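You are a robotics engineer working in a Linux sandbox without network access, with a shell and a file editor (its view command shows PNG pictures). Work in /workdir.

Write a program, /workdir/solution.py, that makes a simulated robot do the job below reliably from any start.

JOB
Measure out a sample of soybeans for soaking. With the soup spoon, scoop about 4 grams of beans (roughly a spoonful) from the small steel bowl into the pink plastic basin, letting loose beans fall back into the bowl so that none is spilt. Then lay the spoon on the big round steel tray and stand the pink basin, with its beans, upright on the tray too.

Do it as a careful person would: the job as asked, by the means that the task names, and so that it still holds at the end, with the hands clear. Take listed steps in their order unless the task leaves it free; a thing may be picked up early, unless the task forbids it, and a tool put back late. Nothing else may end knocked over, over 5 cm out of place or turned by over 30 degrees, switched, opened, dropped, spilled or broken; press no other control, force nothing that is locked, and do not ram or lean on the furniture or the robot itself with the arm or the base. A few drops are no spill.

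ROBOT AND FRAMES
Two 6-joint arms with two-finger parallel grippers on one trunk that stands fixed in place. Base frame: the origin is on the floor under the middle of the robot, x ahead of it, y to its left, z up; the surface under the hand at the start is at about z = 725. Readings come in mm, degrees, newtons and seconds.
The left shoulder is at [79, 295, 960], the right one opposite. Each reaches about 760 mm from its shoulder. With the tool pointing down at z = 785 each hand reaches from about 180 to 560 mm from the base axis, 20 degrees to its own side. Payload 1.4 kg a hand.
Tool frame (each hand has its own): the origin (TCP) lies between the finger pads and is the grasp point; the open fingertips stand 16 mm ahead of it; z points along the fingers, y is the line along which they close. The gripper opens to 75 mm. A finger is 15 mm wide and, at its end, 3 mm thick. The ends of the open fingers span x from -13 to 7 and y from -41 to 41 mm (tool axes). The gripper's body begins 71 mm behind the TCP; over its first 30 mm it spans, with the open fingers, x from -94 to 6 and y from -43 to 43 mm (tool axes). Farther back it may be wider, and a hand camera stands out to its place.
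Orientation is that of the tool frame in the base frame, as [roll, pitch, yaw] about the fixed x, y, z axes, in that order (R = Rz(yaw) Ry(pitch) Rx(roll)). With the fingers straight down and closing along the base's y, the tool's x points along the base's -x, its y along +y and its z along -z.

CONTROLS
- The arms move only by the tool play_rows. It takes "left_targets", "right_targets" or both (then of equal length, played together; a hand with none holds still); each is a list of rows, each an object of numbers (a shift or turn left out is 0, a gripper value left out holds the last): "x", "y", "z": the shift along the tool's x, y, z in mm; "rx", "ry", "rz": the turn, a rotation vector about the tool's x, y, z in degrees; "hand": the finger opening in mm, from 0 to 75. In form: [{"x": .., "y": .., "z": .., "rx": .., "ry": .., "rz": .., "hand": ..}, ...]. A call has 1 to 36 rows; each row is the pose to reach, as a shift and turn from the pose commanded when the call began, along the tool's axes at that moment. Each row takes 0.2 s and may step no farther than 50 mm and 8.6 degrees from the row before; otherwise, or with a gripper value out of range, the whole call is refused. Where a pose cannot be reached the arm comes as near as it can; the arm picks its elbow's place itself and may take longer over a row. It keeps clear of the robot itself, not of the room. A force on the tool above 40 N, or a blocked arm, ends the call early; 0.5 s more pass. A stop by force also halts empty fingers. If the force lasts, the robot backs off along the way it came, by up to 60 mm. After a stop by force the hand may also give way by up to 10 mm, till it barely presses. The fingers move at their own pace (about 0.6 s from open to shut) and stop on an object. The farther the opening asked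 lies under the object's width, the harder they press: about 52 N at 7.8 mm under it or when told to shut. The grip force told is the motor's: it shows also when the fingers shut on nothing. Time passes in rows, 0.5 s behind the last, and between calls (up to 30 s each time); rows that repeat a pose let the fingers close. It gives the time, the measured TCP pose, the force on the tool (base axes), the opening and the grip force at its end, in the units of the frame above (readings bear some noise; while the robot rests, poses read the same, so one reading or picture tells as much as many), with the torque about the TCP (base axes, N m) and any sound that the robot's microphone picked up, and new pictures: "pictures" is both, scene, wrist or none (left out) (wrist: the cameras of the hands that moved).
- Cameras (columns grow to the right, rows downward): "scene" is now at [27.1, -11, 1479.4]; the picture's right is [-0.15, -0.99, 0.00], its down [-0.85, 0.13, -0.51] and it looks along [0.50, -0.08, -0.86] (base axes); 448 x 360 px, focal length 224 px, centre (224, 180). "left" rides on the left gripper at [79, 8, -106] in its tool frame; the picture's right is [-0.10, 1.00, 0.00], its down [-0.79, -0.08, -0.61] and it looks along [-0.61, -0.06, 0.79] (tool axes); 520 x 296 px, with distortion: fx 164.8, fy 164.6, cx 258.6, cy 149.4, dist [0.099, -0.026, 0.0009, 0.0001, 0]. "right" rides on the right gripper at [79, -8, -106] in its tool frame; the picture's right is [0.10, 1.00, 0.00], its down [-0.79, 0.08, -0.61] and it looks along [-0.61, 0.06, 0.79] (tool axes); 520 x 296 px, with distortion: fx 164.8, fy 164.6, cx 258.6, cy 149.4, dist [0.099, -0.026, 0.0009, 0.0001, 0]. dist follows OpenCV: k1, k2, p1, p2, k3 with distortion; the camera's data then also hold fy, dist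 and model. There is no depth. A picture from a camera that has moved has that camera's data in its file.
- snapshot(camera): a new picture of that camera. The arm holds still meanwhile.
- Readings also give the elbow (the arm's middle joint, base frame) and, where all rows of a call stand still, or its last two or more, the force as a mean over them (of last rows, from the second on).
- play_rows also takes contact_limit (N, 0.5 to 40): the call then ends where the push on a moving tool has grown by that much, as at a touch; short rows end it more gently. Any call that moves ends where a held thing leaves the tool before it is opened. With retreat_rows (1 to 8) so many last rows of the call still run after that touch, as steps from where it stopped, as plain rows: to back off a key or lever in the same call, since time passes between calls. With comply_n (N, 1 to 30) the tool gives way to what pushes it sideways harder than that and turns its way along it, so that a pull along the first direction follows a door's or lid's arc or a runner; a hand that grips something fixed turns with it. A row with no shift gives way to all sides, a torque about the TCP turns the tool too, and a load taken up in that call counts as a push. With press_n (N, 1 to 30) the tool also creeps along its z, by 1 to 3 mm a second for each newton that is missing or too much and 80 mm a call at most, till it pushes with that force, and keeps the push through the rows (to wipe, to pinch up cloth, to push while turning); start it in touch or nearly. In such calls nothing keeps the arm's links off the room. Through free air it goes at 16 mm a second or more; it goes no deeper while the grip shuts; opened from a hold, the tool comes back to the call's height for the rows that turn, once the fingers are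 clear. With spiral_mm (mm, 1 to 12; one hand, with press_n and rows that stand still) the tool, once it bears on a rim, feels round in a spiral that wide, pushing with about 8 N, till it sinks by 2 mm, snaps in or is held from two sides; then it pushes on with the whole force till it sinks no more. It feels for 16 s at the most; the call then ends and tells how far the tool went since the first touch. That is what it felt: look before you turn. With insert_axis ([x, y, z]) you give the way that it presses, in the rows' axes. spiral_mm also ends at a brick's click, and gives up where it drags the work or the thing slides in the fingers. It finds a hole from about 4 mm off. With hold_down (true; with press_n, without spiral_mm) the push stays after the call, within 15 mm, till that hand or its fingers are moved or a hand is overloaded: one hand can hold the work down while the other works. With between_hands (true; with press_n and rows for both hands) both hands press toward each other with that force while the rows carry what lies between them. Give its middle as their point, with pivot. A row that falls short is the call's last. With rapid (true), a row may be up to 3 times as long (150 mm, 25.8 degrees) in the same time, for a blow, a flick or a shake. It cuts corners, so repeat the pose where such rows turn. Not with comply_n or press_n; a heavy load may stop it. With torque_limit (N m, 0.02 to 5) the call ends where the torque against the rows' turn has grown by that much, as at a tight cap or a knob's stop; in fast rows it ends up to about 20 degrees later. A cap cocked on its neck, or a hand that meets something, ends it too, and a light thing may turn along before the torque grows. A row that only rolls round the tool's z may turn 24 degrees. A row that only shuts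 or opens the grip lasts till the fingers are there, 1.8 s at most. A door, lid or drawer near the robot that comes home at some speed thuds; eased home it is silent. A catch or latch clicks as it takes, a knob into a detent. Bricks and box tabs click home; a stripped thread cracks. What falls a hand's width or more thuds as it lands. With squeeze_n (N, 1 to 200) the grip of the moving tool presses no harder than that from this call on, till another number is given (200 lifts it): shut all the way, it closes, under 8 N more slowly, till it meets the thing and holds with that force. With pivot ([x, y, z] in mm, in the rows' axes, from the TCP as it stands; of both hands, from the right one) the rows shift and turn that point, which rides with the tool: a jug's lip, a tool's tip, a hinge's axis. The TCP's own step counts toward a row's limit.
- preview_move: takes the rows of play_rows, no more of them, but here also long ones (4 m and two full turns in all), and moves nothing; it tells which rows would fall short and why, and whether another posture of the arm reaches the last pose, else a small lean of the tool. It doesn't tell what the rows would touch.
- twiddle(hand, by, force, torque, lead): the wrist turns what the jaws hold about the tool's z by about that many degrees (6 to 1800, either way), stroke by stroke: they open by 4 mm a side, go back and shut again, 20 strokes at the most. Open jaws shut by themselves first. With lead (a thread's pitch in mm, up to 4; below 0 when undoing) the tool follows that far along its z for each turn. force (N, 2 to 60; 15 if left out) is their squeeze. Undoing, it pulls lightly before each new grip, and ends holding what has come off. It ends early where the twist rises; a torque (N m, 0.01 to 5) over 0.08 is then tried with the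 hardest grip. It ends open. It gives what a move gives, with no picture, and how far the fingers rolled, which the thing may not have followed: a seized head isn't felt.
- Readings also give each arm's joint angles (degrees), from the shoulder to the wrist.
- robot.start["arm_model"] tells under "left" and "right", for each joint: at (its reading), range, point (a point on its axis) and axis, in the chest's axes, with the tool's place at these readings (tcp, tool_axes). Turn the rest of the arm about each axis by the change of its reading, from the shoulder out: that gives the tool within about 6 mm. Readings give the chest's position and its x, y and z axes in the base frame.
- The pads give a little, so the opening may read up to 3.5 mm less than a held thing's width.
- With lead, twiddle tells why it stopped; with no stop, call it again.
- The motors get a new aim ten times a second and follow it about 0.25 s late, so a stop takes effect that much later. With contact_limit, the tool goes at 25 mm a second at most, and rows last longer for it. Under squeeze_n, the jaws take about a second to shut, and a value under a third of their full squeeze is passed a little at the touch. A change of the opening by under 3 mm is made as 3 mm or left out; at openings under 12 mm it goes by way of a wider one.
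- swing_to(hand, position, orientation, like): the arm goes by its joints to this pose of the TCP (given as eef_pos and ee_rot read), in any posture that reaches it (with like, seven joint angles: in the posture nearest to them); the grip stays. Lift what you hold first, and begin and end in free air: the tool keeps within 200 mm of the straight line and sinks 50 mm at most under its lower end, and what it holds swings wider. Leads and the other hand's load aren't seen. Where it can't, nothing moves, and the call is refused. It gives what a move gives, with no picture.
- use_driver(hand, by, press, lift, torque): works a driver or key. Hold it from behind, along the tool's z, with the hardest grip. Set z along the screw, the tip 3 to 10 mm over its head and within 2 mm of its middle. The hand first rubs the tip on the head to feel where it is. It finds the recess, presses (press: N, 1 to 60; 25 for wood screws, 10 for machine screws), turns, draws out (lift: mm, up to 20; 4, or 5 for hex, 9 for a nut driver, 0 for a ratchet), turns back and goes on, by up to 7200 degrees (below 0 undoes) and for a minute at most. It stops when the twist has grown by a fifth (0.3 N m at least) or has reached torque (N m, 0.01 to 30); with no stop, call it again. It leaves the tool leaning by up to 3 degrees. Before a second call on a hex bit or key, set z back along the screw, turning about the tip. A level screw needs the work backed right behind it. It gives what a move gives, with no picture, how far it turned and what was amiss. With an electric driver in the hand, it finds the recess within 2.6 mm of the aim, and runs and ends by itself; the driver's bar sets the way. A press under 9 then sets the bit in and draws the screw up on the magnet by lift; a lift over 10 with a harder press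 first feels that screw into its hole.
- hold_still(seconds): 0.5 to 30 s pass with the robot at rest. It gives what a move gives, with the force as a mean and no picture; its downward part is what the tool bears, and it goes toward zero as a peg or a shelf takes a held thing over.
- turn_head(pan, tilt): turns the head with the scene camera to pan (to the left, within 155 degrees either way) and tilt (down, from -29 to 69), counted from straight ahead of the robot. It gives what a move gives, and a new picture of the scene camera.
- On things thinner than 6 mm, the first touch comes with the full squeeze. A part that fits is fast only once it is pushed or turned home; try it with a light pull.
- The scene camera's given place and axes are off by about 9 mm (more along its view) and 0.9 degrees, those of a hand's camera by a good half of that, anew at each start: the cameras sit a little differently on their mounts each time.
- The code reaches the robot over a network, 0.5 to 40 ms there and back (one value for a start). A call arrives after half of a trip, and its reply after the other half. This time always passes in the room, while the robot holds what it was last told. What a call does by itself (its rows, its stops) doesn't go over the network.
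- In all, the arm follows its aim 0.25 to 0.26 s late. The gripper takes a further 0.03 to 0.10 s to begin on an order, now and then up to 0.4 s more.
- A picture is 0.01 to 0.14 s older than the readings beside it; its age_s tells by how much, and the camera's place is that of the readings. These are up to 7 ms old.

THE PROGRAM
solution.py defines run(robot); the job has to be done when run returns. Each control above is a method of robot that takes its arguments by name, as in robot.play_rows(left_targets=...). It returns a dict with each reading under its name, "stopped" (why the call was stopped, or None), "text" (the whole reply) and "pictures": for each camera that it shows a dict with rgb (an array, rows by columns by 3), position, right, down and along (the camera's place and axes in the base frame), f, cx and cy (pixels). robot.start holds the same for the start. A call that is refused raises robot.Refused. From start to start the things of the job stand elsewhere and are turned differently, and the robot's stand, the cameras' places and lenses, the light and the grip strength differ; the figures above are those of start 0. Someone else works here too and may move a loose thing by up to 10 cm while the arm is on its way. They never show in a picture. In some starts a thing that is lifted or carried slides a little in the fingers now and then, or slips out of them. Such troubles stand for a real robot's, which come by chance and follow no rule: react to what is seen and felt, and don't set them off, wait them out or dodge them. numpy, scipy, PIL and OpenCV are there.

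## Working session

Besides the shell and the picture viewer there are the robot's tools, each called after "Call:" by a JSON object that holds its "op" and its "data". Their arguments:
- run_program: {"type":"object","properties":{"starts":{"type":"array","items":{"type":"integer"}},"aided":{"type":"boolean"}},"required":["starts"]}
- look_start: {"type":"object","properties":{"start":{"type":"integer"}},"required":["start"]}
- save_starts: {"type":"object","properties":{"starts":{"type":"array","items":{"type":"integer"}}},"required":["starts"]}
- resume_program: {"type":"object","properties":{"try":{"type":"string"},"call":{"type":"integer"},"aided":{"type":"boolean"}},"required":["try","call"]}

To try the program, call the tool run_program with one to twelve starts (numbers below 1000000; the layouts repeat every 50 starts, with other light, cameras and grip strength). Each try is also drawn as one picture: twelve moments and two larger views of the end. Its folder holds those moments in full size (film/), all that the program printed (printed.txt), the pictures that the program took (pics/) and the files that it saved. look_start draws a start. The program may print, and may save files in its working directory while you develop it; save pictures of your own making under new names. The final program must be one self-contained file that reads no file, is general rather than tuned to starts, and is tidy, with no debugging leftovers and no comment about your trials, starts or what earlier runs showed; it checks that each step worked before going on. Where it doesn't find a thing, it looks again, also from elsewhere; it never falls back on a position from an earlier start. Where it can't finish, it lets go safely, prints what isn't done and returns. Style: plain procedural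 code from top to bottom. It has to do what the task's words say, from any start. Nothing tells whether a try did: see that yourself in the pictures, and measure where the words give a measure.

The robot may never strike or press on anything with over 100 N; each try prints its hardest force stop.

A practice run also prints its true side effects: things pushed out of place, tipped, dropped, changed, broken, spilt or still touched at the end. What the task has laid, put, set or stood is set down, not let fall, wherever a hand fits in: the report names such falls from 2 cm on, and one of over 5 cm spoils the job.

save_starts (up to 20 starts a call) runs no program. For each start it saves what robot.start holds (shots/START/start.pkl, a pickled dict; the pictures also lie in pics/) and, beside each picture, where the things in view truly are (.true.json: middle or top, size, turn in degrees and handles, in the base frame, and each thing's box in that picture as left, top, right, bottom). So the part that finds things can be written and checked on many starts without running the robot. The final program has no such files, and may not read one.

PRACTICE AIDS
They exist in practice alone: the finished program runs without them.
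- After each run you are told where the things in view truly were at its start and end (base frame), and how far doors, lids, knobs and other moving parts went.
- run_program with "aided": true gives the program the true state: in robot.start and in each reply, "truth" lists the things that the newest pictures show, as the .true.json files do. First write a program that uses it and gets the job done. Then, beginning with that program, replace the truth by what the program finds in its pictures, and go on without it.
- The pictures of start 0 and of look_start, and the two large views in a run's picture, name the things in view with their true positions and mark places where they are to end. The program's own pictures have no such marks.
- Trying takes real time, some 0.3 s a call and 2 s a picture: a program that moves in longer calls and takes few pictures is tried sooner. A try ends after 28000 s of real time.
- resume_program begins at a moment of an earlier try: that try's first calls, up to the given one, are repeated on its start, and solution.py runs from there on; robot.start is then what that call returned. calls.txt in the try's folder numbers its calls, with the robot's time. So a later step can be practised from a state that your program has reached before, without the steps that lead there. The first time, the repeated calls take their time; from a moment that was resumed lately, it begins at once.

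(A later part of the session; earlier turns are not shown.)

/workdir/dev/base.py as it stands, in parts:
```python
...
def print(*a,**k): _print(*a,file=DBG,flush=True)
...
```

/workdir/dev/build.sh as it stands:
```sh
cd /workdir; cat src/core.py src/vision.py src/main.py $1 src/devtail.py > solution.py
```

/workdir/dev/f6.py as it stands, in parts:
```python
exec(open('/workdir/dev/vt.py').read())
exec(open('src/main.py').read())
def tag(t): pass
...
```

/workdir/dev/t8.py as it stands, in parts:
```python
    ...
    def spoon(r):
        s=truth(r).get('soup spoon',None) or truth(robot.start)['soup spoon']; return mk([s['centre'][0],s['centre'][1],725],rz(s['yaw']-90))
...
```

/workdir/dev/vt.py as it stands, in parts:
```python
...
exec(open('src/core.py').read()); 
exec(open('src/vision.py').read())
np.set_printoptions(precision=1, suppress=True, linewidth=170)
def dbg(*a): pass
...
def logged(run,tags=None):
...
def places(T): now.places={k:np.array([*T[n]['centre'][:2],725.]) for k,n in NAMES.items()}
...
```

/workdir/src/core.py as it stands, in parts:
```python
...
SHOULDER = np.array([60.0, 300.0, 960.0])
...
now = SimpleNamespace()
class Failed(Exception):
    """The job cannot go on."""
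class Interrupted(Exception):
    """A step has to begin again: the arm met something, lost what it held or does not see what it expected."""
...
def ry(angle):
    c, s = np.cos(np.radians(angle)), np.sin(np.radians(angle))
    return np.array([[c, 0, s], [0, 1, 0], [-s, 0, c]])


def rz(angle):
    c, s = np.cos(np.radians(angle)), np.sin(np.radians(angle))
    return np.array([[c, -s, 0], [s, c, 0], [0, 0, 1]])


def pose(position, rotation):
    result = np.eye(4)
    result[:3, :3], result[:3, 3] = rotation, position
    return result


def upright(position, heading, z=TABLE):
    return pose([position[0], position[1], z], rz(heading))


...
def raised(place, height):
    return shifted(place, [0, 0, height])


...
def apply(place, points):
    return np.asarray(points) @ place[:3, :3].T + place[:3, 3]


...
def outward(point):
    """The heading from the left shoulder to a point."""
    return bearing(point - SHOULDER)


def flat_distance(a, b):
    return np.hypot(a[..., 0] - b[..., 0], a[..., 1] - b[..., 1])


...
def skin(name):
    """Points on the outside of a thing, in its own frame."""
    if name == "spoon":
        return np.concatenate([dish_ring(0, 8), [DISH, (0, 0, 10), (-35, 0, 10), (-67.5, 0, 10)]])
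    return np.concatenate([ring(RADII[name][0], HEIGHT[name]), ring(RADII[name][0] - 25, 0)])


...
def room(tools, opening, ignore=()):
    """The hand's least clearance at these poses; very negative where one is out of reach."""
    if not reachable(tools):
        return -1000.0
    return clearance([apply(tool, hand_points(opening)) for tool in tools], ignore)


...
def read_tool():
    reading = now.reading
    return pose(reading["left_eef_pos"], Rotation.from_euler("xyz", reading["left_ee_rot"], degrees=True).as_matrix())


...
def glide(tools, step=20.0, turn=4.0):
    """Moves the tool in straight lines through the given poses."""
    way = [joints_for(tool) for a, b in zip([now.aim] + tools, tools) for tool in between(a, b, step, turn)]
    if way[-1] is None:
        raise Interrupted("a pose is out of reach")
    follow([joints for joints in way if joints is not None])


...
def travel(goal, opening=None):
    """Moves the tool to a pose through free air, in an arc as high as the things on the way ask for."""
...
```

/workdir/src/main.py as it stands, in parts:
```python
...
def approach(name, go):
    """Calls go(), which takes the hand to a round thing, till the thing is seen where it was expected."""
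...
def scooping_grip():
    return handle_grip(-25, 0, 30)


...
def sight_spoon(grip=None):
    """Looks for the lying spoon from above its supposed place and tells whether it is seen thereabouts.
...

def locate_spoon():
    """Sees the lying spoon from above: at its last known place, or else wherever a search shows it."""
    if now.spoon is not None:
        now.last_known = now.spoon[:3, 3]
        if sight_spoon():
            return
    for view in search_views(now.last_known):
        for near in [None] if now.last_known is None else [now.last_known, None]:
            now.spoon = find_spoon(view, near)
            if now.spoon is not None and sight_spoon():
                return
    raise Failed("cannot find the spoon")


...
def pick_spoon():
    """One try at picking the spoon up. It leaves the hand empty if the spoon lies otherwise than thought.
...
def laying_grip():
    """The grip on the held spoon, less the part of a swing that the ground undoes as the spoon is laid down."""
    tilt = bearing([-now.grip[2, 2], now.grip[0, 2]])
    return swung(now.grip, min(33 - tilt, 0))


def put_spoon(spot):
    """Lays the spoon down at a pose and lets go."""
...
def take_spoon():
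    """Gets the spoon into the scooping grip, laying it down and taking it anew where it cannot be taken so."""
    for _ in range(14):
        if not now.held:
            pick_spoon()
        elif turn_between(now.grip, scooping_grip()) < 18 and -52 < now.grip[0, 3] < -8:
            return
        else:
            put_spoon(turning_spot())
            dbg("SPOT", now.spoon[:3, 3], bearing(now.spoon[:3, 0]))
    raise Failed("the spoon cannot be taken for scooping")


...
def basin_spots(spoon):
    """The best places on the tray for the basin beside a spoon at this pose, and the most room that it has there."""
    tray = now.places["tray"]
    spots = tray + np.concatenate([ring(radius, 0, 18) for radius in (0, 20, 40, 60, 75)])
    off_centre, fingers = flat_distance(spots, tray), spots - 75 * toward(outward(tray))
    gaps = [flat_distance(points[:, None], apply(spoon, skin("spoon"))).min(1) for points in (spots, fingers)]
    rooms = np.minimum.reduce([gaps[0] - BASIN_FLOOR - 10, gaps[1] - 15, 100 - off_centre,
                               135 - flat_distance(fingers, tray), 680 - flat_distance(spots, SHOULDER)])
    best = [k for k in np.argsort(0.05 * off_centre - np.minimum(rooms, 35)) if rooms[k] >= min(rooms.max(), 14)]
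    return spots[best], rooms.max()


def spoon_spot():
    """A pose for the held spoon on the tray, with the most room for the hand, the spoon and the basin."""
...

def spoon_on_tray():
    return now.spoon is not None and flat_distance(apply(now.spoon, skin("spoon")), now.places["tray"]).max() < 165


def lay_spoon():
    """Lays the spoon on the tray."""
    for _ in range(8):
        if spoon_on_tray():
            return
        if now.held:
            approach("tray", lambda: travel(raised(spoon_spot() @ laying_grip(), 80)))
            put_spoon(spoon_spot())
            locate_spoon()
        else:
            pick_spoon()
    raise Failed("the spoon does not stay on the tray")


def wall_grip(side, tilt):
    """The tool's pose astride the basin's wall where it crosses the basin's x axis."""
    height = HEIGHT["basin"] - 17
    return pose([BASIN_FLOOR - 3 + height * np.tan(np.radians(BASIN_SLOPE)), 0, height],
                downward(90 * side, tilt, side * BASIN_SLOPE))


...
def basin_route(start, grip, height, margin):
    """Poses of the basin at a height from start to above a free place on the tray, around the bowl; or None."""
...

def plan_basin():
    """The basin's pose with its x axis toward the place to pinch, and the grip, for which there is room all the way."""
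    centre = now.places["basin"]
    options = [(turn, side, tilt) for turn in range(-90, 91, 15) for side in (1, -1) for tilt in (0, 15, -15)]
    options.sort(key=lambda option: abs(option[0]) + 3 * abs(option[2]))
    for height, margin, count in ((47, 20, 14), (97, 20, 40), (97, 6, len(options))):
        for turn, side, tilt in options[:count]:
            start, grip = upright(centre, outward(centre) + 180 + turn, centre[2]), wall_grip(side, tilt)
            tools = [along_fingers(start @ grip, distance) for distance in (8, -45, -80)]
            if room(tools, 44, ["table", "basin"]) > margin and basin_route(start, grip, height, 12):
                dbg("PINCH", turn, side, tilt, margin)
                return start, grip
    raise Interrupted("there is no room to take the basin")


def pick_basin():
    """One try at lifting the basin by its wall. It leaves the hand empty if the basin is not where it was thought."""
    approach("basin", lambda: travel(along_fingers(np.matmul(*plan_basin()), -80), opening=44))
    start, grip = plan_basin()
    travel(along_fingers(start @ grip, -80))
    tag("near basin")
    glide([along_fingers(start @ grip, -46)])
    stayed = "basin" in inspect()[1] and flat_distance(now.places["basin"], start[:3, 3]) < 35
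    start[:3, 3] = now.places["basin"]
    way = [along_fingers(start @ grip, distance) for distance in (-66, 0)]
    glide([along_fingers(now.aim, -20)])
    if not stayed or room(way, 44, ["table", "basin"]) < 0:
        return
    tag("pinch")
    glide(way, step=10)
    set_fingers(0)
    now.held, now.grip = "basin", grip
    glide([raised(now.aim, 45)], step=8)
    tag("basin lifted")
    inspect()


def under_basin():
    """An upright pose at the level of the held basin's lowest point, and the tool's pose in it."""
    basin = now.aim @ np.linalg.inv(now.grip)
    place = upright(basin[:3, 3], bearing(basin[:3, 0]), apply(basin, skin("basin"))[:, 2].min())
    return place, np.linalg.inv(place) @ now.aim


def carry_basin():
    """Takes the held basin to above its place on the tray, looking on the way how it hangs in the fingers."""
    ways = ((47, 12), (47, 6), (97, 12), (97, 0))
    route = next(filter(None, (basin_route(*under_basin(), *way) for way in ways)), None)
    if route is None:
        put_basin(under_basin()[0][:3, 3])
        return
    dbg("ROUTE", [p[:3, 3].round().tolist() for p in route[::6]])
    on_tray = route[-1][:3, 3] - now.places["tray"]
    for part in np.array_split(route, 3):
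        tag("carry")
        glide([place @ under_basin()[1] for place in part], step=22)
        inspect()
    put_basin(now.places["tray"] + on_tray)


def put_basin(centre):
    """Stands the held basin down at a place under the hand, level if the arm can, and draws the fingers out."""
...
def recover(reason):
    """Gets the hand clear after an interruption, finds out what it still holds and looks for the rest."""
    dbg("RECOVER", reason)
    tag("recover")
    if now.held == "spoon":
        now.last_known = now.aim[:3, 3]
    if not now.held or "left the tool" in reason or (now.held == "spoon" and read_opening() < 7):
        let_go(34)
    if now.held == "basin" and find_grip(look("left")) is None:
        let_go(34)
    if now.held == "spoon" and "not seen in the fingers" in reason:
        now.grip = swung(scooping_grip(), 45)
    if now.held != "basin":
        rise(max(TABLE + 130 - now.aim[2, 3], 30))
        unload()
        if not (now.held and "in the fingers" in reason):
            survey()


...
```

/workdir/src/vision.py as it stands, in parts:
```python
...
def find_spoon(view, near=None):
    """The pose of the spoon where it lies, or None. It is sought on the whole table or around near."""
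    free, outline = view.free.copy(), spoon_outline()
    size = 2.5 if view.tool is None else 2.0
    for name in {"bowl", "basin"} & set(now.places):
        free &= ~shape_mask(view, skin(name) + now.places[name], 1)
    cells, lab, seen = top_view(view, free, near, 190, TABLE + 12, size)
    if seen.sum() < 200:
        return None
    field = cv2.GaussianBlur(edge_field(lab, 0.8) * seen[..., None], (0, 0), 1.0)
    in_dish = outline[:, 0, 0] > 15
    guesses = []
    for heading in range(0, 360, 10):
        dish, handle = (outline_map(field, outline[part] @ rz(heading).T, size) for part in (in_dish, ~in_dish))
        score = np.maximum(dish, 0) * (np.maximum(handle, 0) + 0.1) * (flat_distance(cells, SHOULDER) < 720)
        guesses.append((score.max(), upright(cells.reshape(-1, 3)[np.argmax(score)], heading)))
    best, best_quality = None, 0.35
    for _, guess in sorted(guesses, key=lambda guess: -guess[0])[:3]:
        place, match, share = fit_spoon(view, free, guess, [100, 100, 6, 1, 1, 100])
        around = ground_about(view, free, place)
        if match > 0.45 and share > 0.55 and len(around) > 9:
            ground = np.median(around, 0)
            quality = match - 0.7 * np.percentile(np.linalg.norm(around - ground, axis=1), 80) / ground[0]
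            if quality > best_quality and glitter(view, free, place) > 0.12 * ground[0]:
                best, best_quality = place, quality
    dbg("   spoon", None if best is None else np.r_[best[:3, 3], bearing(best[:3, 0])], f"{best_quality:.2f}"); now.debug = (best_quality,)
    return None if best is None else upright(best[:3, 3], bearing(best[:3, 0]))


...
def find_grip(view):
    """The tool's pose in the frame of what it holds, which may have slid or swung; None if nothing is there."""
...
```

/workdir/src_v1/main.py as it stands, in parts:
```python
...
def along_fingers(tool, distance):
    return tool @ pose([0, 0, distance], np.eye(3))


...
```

View /workdir/dev/m0.png

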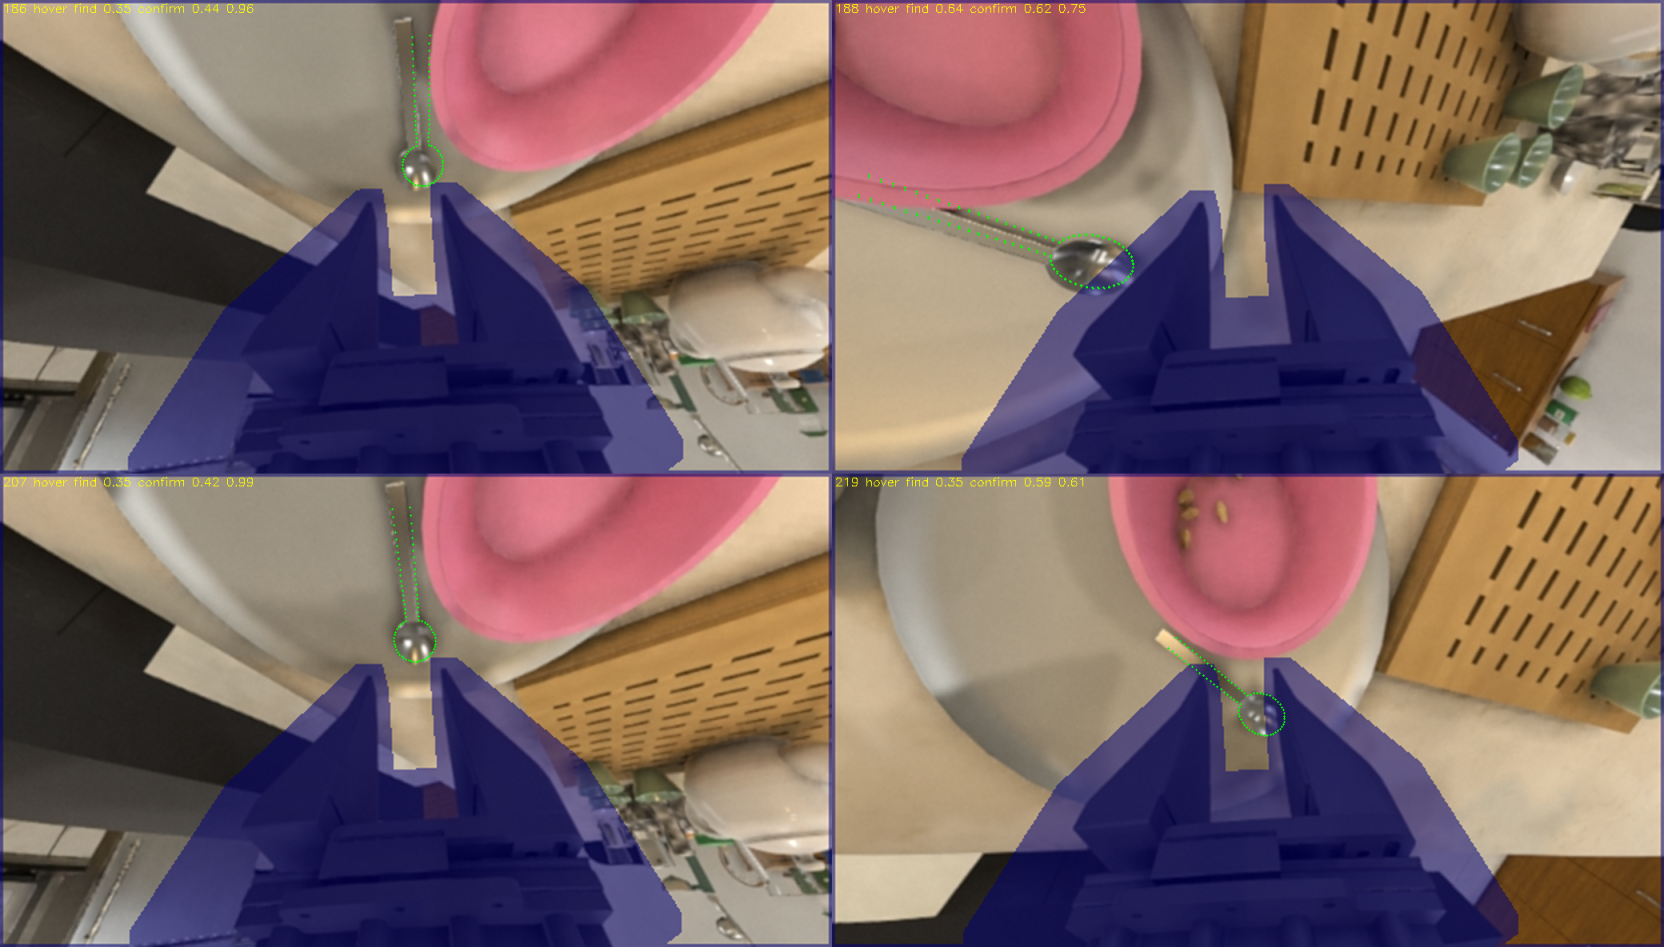

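```bash
cd /workdir; sed -n '/^\[227\]/,$p' runs/043_start555/dbg.txt | grep -v "want\|round" | cut -c1-130 | head -40; cat dev/dry3.py | head -70
```

```text
[227] snapshot hover t=None p=None F=None w=None
   spoon None 0.35
   confirm [ 426.6 -324.4  722.6 -175.6] 0.46 0.92
[228] play_rows hover t=447.8 p=[371.4, -269.7, 851.3] F=[-2.0, 1.7, 1.8] w=33.8
[229] snapshot hover t=None p=None F=None w=None
   spoon [ 328.7 -162.8  729.3 -120.2] 0.63
[230] play_rows hover t=451.4 p=[284.6, -167.2, 863.8] F=[-0.2, -0.3, 1.4] w=33.8
[231] snapshot hover t=None p=None F=None w=None
   spoon [ 326.9 -168.5  733.3 -120.7] 0.75
GRIP [-10.   0.  16.] 0.0 -17.801168556932204
SLIDE 23.5 [-52.  30.   0.] [41.5 -0.  -0. ]
[232] play_rows slide t=457.3 p=[295.6, -166.8, 810.2] F=[-4.0, 5.2, 1.6] w=0.0
[233] snapshot slide t=None p=None F=None w=None
   spoon [ 326.6 -162.5  737.2 -117. ] 0.50
[234] play_rows slide t=459.5 p=[302.3, -176.3, 781.3] F=[-2.2, 6.5, 1.1] w=0.0
[235] play_rows slide t=460.6 p=[306.2, -191.3, 760.3] F=[-3.2, 7.6, 0.7] w=0.0
[236] play_rows slide t=461.9 p=[306.3, -192.2, 755.0] F=[-0.1, 0.7, 5.0] w=0.0
[237] play_rows slide t=462.7 p=[307.7, -192.0, 755.9] F=[-0.8, 2.2, 0.8] w=0.0
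[238] play_rows slide t=464.4 p=[256.7, -167.3, 755.9] F=[4.0, -6.7, -0.1] w=0.0
[239] play_rows slide t=465.7 p=[256.2, -160.3, 829.1] F=[0.1, 0.4, -2.4] w=0.0
[240] play_rows recount t=468.8 p=[386.1, -141.4, 859.2] F=[1.5, -4.2, 0.4] w=60.5
[241] snapshot recount t=None p=None F=None w=None
   beans 7.4 7
RECOUNT 7 7
[242] play_rows survey t=475.3 p=[247.3, 478.5, 960.1] F=[4.9, 4.0, 1.7] w=60.5
[243] snapshot survey t=None p=None F=None w=None
# kinematic dry run with stubbed vision
import sys,pickle,json,os,time,numpy as np
from types import SimpleNamespace as NS
from scipy.spatial.transform import Rotation as Rot
src=open('/workdir/solution.py').read()
NAMES=dict(bowl="steel bowl", basin="plastic basin", tray="round tray")
starts=[int(a) for a in sys.argv[1:] if a.isdigit()] or range(50)
if 'even' in sys.argv: starts=range(0,50,2)
if 'odd' in sys.argv: starts=range(1,50,2)
JIT='jit' in sys.argv
for n in starts:
    os.chdir('/workdir'); st=pickle.load(open(f'shots/{n}/start.pkl','rb')); T={t['name']:t for c in('scene','left','right') for t in json.load(open(f'shots/{n}/pics/000_{c}.true.json'))['things']}
    os.makedirs(f'/tmp/dry{n}',exist_ok=True); os.chdir(f'/tmp/dry{n}'); g={}; exec(compile(src,'solution','exec'),g); now=g['now']; rng=np.random.default_rng(n+int(time.time()) if JIT else n)
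    W={k:g['upright'](T[v]['centre'],0) for k,v in NAMES.items()}; W['spoon']=g['upright'](T['soup spoon']['centre'],T['soup spoon']['yaw']-90)
    S=NS(held=None,G=None,worst=(999,''),cover=0,t=0)
    class Rb:
        start=st; T=np.eye(4); Refused=KeyError; w=75
        def out(s):
            A=s.T.copy(); lo=g['apply'](A,g['hand_points'](11))[:,2].min()
            if S.held: lo=min(lo,g['apply'](A@np.linalg.inv(S.G),g['skin'](S.held))[:,2].min())
            if lo<725: A[2,3]+=725-lo
            if S.held: W[S.held]=A@np.linalg.inv(S.G)
            r=dict(st); r['left_eef_pos']=A[:3,3].round(1); r['left_ee_rot']=Rot.from_matrix(A[:3,:3]).as_euler('xyz',degrees=True); q=g['joints_for'](A)
            if q is None:
                lo_,hi_=g['LOWEST'].copy(),g['HIGHEST'].copy(); g['LOWEST']-=3; g['HIGHEST']+=3; q=g['joints_for'](A); g['LOWEST'][:]=lo_; g['HIGHEST'][:]=hi_
            if q is not None: s.q=q
            else: print('  unreachable',g['_TAG'])
            r['left_joint angles']=np.insert(s.q,2,0); r['time_s']=round(S.t,1); r['left_grip_width']=s.w; s.A=A; r['pictures']={}; return r
        def swing_to(s,hand,position,orientation,like=None):
            if hand=='left': s.T=g['pose'](position,Rot.from_euler('xyz',orientation,degrees=True).as_matrix()); return s.out()
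            return st
        def play_rows(s,left_targets=None,**k):
            S.t+=.5+.2*len(left_targets); T0=s.T; tag=g['_TAG'][0]
            for r in left_targets:
                s.T=T0@g['pose']([r['x'],r['y'],r['z']],Rot.from_rotvec([r['rx'],r['ry'],r['rz']],degrees=True).as_matrix())
                P=g['apply'](s.T,g['hand_points'](int(s.w)))
                ign=['table']+(['basin'] if tag in('pinch','near basin','stand','basin lifted') else [])
                c=g['clearance'](P,ign)
                if S.held=='basin': c=min(c,g['clearance'](g['apply'](s.T@np.linalg.inv(S.G),g['skin']('basin')),ign+['tray']))
                S.worst=min(S.worst,(round(c),tag))
            if 'hand' in r:
                if r['hand']==0:
                    S.held='spoon' if np.linalg.norm(s.T[:3,3]-W['spoon'][:3,3])<60 else 'basin'; s.out.__func__; S.G=None; h=S.held; S.held=None; s.out(); S.held=h; S.G=np.linalg.inv(W[h])@s.A; s.w=11 if h=='spoon' else 2
                else:
                    if S.held: W[S.held]=g['upright'](W[S.held][:3,3],g['bearing'](W[S.held][:3,0]))
                    S.held=None; s.w=r['hand']
            return s.out()
    def look(c):
        S.t+=.5
        return NS(position=g['apply'](g['read_tool'](),[79,8,-106]),tool=g['read_tool'](),free=np.zeros(1,bool))
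    noise=lambda s: np.r_[rng.normal(size=2)*s,0]*JIT
    g.update(calibrate=lambda s:None,look=look,shape_mask=lambda *a:np.zeros(1,bool),find_round=lambda v,k,near=None:np.r_[W[k][:2,3],725.]+noise(12 if near is None else 4),
      find_spoon=lambda v,near=None:g['upright'](W['spoon'][:3,3]+noise(12 if near is None else 3),g['bearing'](W['spoon'][:3,0])+noise(2)[0]),find_grip=lambda v:now.grip,confirm_spoon=lambda v,*a,**k:g["find_spoon"](v,1),beans_in_basin=lambda v:S.cover,beans_in_spoon=lambda v:4*now.loaded)
    tip0=g['tip']
    def tip(name): tip0(name); S.cover+=4*(name=='basin')
    g['tip']=tip
    out=[]; g['print']=lambda *a:out.append(' '.join(map(str,a))[:110]); t0=time.time()
    try: g['run'](Rb())
    except Exception as e: out.append('EXC '+repr(e)); os.system('tail -8 dbg.txt')
    d=open('dbg.txt').read().split('\n'); last=lambda k:([l for l in d if l.startswith(k)] or [''])[-1][len(k):]
    way=lambda k:(lambda w:(w[0],w[-1]))(eval(last('WAY '+k) or '[0]'))
    print(n,f"{S.t:.0f}s cpu{time.time()-t0:.0f}",S.worst,'relay',sum(l.startswith('SPOT') for l in d),'st',last('STROKE'),way('bowl'),way('basin'),'tray',last('TRAYSPOT').split(']')[-1][:4],'pinch',last('PINCH'),'h',last('ROUTE')[-8:-2],[l for l in d if l.startswith('RECOVER')][:2],[o for o in out if not o.startswith('Done')],flush=True)
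```

```bash
cd /workdir; cp -r src src_v7; python3 - <<'E'
def rep(s,a,b):
    assert s.count(a)==1,(s.count(a),a); return s.replace(a,b)
v=open('src/vision.py').read()
v=rep(v,'''    in_dish = outline[:, 0, 0] > 15
''','''    in_dish = outline[:, 0, 0] > 15
    sought = flat_distance(cells, SHOULDER) < 690
    if near is not None:
        sought &= flat_distance(cells, near) < 135
''')
v=rep(v,''' * (flat_distance(cells, SHOULDER) < 720)''',''' * sought''')
open('src/vision.py','w').write(v)
m=open('src/main.py').read()
m=rep(m,'''def locate_spoon():
    """Sees the lying spoon from above: at its last known place, or else wherever a search shows it."""
    if now.spoon is not None:
        now.last_known = now.spoon[:3, 3]
        if sight_spoon():''','''def locate_spoon(grip=None):
    """Sees the lying spoon from above: at its last known place, or else wherever a search shows it."""
    if now.spoon is not None:
        now.last_known = now.spoon[:3, 3]
        if sight_spoon(grip):''')
m=rep(m,'''if now.spoon is not None and sight_spoon():''','''if now.spoon is not None and sight_spoon(grip):''')
old=m[m.index('def spoon_on_tray():'):m.index('def wall_grip')]
m=m.replace(old,'''def lay_spoon():
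    """Lays the spoon on the tray, unless it is seen to lie there."""
    for _ in range(7):
        if now.held:
            approach("tray", lambda: travel(raised(spoon_spot() @ laying_grip(), 80)))
            put_spoon(spoon_spot())
        locate_spoon(scooping_grip())
        if flat_distance(apply(now.spoon, skin("spoon")), now.places["tray"]).max() < 165:
            return
        pick_spoon()
    raise Failed("the spoon does not stay on the tray")


''')
m=rep(m,'''        if not now.held:
            locate_spoon()
        lay_spoon()
''','''        if now.held != "basin":
            lay_spoon()
''')
m=rep(m,'''rooms[k] >= min(rooms.max(), 14)]''','''rooms[k] >= min(rooms.max() - 4, 14)]''')
old=m[m.index('def plan_basin():'):m.index('def pick_basin')]
m=m.replace(old,'''def plan_basin():
    """The basin's pose with its x axis toward the place to pinch, and the grip; if it can, with room all the way."""
    centre = now.places["basin"]
    options = [(turn, side, tilt) for turn in range(-90, 91, 15) for side in (1, -1) for tilt in (0, 15, -15)]
    options.sort(key=lambda option: abs(option[0]) + 3 * abs(option[2]))
    for height, margin, count in ((47, 20, 14), (97, 20, 40), (97, 6, len(options)), (None, 6, len(options))):
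        for turn, side, tilt in options[:count]:
            start, grip = upright(centre, outward(centre) + 180 + turn, centre[2]), wall_grip(side, tilt)
            tools = [along_fingers(start @ grip, distance) for distance in (8, -45, -80)]
            if room(tools, 44, ["table", "basin"]) > margin and (not height or basin_route(start, grip, height, 12)):
                dbg("PINCH", turn, side, tilt, margin, height)
                return start, grip
    raise Interrupted("there is no room to take the basin")


''')
old=m[m.index('    ways = ((47, 12), (47, 6)'):m.index('    dbg("ROUTE"')]
m=m.replace(old,'''    ways = ((47, 12), (47, 6), (97, 12), (97, 0))
    for _ in range(3):
        route = next(filter(None, (basin_route(*under_basin(), *way) for way in ways)), None)
        if route:
            break
        # With the fingers leant farther outward the hand reaches farther.
        dbg("LEAN")
        axes = rz(outward(now.aim[:3, 3]))
        glide([pose(now.aim[:3, 3] + [0, 0, 3], axes @ ry(-6) @ axes.T @ now.aim[:3, :3])])
    else:
        put_basin(under_basin()[0][:3, 3])
        return
''')
open('src/main.py','w').write(m)
E
grep -n "spoon_on_tray" src/*.py dev/drop.py; cat > dev/t65.py <<'E'
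exec(open('dev/vt.py').read()); exec(open('src/main.py').read())
def tag(t): pass
for run,sp in (('runs/042_start546',([506.3,-208.5],10.2)),('runs/043_start546',([475.6,-172.7],22.9)),('runs/043_start596',([485.8,-204.7],8.4))):
  L=pickle.load(open(run+'/log.pkl','rb'))
  for i,tg,v,T in logged(run,['basin lifted']):
    now.places=dict(L[i][1]); now.held='basin'; now.spoon=upright(*sp); now.aim=read_tool()
    now.grip=wall_grip(1,0); now.grip=find_grip(v); out=[]
    for k in range(3):
        out.append([basin_route(*under_basin(),*way) is not None for way in ((47, 12), (47, 6), (97, 12), (97, 0))].count(True))
        out.append(round(np.degrees(np.arccos((now.aim@np.linalg.inv(now.grip))[2,2]))))
        axes = rz(outward(now.aim[:3, 3])); now.aim=pose(now.aim[:3, 3] + [0, 0, 3], axes @ ry(-6) @ axes.T @ now.aim[:3, :3])
    print(run,i,out,len(basin_spots(now.spoon)[0]),basin_spots(now.spoon)[1])
E
python3 -W ignore dev/t65.py
```

```text
runs/042_start546 117 [0, 10, 4, 6, 4, 7] 1 10.265241743711726
runs/042_start546 135 [0, 10, 4, 6, 4, 7] 1 10.265241743711726
runs/042_start546 153 [0, 5, 4, 6, 4, 11] 1 10.265241743711726
runs/042_start546 171 [0, 4, 4, 5, 4, 10] 1 10.265241743711726
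runs/043_start546 96 [0, 9, 4, 5, 4, 6] 1 12.830310086291092
runs/043_start546 114 [0, 10, 4, 6, 4, 7] 1 12.830310086291092
runs/043_start546 132 [0, 5, 4, 7, 4, 12] 1 12.830310086291092
runs/043_start596 157 [0, 19, 4, 13, 4, 7] 2 3.9096543921246294
runs/043_start596 175 [2, 10, 4, 7, 4, 8] 2 3.9096543921246294
```

```bash
cd /workdir; sh dev/build.sh; (timeout 560 python3 -W ignore dev/dry3.py even jit > /tmp/a.txt 2>&1 & timeout 560 python3 -W ignore dev/dry3.py odd jit > /tmp/b.txt 2>&1; wait); cat /tmp/a.txt /tmp/b.txt | wc -l; cat /tmp/a.txt /tmp/b.txt | grep -v "\[\] \[\]$" | cut -c1-200; cat /tmp/a.txt /tmp/b.txt | awk '{print $4,$5}' | sort -t'(' -k2 -n | head -5; cat dev/drop.py; cat dev/dsum.sh
```

```text
50
32 336s cpu5 (-106, 'hover') relay 1 st  (0, 0) (0, 0) tray  pinch  h  [] ['Not done: measuring out the beans, laying the spoon on the tray, standing the basin on the tray, checking the ']
15 232s cpu4 (-59, 'slide') relay 1 st  70 -5 -0.5 ([20, 70, 0], [120, 140, 0]) ([20, 65, -30], [120, 120, -10]) tray  19. pinch  h  ['RECOVER there is no room to take the basin', 'RECOVER there is no
35 199s cpu4 (21, 'scoop') relay 1 st  70 -5 -0.5 ([20, 70, 0], [120, 140, 0]) ([20, 60, -10], [120, 135, 0]) tray  19. pinch  0 1 0 20 47 h  779.0 ['RECOVER a pose is out of reach'] []
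(-106, 'hover')
(-59, 'slide')
(7, 'carry')
(7, 'stand')
(12, 'grasp')


# practice only: let the spoon go at a random row on its way to the basin, again and again, to test the recovery
_play = play; _st = dict(armed=False, n=0, rng=None)
def play(commands, opening=None):
    if _st["armed"]:
        _st["armed"] = False
        commands = list(commands) + [commands[-1]] * 3
        k = int(_st["rng"].integers(int(0.3 * len(commands)), len(commands) - 1)); commands = commands[:k + 2][:36]
        rows = []
        for j, command in enumerate(commands):
            change = np.linalg.inv(now.command) @ command
            numbers = [*change[:3, 3], *Rotation.from_matrix(change[:3, :3]).as_rotvec(degrees=True)]
            rows.append(dict(zip(("x", "y", "z", "rx", "ry", "rz"), map(float, numbers))))
            if j >= len(commands) - 2: rows[-1]["hand"] = 22.0
        now.reading = now.robot.play_rows(left_targets=rows)
        now.command = now.aim = read_tool() if now.reading["stopped"] else command
        dbg("INJECT", _st["n"], k, now.aim[:3, 3])
        raise Interrupted("the held thing left the tool")
    return _play(commands, opening)
def measure_out():
    if _st["rng"] is None: _st["rng"] = np.random.default_rng(int(abs(now.places["bowl"][0] * 1000)))
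    if _st["n"]:
        s = now.robot.truth.get("soup spoon"); dbg("LANDED", _st["n"], s, {n: np.round(np.array(s["centre"]) - now.places[n]).tolist() for n in ("basin", "bowl")})
    take_spoon()
    dbg("TAKEN", _st["n"])
    if _st["n"] < 5:
        _st["n"] += 1; _st["armed"] = True; tag("drop")
        travel(counting_pose(-1))
    put_spoon(turning_spot())
    raise Failed("end of the drop test")
for d in "$@"; do echo "== $d $(tail -1 $d/printed.txt | sed 's/.*(//' | cut -c1-70)"; awk '/^INJECT/{printf "| drop%s ", $2} /^TAKEN/{printf "OK "} /^GRIP/{printf "g%.0f ", $NF} /^SLIDE/{printf "slide%s ", $2} /^DRAW/{printf "draw "} /^SPOT/{printf "relay "} /^RECOVER/{if($0!~/^RECOVER the held/) printf "<%s> ", substr($0,9,60)} END{print ""}' $d/dbg.txt | cut -c1-700; done
```

```bash
cd /workdir; for n in 32 15 35; do echo == $n; grep -v "want\|^\[\|WAY" /tmp/dry$n/dbg.txt | head -14 | cut -c1-150; done; grep -B6 "RECOVER a pose" /tmp/dry35/dbg.txt | cut -c1-150
```

```text
== 32
GRIP [-10.    0.   18.5] 180.0 -1000.0
SLIDE 25.0 [30. 52.  0.] [41.5 -0.   0. ]
GRIP [-10.    0.   17.1] 0.0 4.601894839483407
SLIDE 25.0 [42.4 42.4  0. ] [41.5 -0.   0. ]
GRIP [-10.    0.   17.1] 0.0 6.653872666138506
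SLIDE 25.0 [42.4 42.4  0. ] [41.5  0.   0. ]
GRIP [-10.    0.   17.1] 0.0 4.6718782116807684
SLIDE 25.0 [42.4 42.4  0. ] [41.5 -0.   0. ]
GRIP [-10.    0.   17.1] 0.0 4.601894839483407
SLIDE 25.0 [42.4 42.4  0. ] [41.5 -0.   0. ]
GRIP [-10.    0.   17.1] 0.0 7.251889088309184
SLIDE 25.0 [42.4 42.4  0. ] [41.5 -0.   0. ]
GRIP [-10.    0.   18.5] 180.0 38.780560065123964
GRIP [-10.    0.   17.1] 0.0 4.601894839483407
== 15
GRIP [-25.    0.   18.9] 0.0 -1000.0
SLIDE 25.0 [60.  0.  0.] [41.5 -0.   0. ]
GRIP [-10.   0.  16.] 180.0 71.54003946611931
SPOT [365. 275. 725.] 59.99999999999999
GRIP [-25.    0.   18.9] 0.0 74.83616283069594
COUNT 0 0.0
STROKE 73 -5 0.0
STROKE 70 -5 0.0
LOAD bowl 4.0
LOAD basin 4.0
TIP basin
COUNT 4 0.0
STROKE 73 -5 -0.5
STROKE 70 -5 -0.5
== 35
GRIP [-30.   0.  16.] 180.0 43.72148663595431
SPOT [365. 125. 725.] -90.00000000000001
GRIP [-25.    0.   18.9] 0.0 93.71469860574442
COUNT 0 0.0
STROKE 76 -5 0.0
STROKE 70 -5 0.0
LOAD bowl 4.0
LOAD basin 4.0
TIP basin
COUNT 4 0.0
STROKE 70 -5 -0.5
STROKE 70 -5 -0.5
LOAD bowl 4.0
LOAD basin 4.0
[68] play_rows carry t=157.1 p=[346.6 199.7 811.5] F=[0.2, 1.0, -0.4] w=2
   want [345.9 200.2 813. ] off [ 0.7 -0.5 -1.5]
[69] play_rows carry t=159.7 p=[320.5 100.  811.6] F=[0.2, 1.0, -0.4] w=2
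   want [320.8 102.  813. ] off [-0.3 -2.  -1.4]
[70] play_rows carry t=164.3 p=[ 407.7 -203.   808.7] F=[0.2, 1.0, -0.4] w=2
   want [ 409.3 -202.8  813. ] off [-1.6 -0.2 -4.3]
RECOVER a pose is out of reach
```

```bash
cd /workdir && sh dev/build.sh && wc -l solution.py src/*.py && ls runs | tail -5
```

```text
  1490 solution.py
   366 src/core.py
    23 src/devtail.py
   765 src/main.py
   336 src/vision.py
  2980 total
043_start586
043_start587
043_start589
043_start590
043_start596
```

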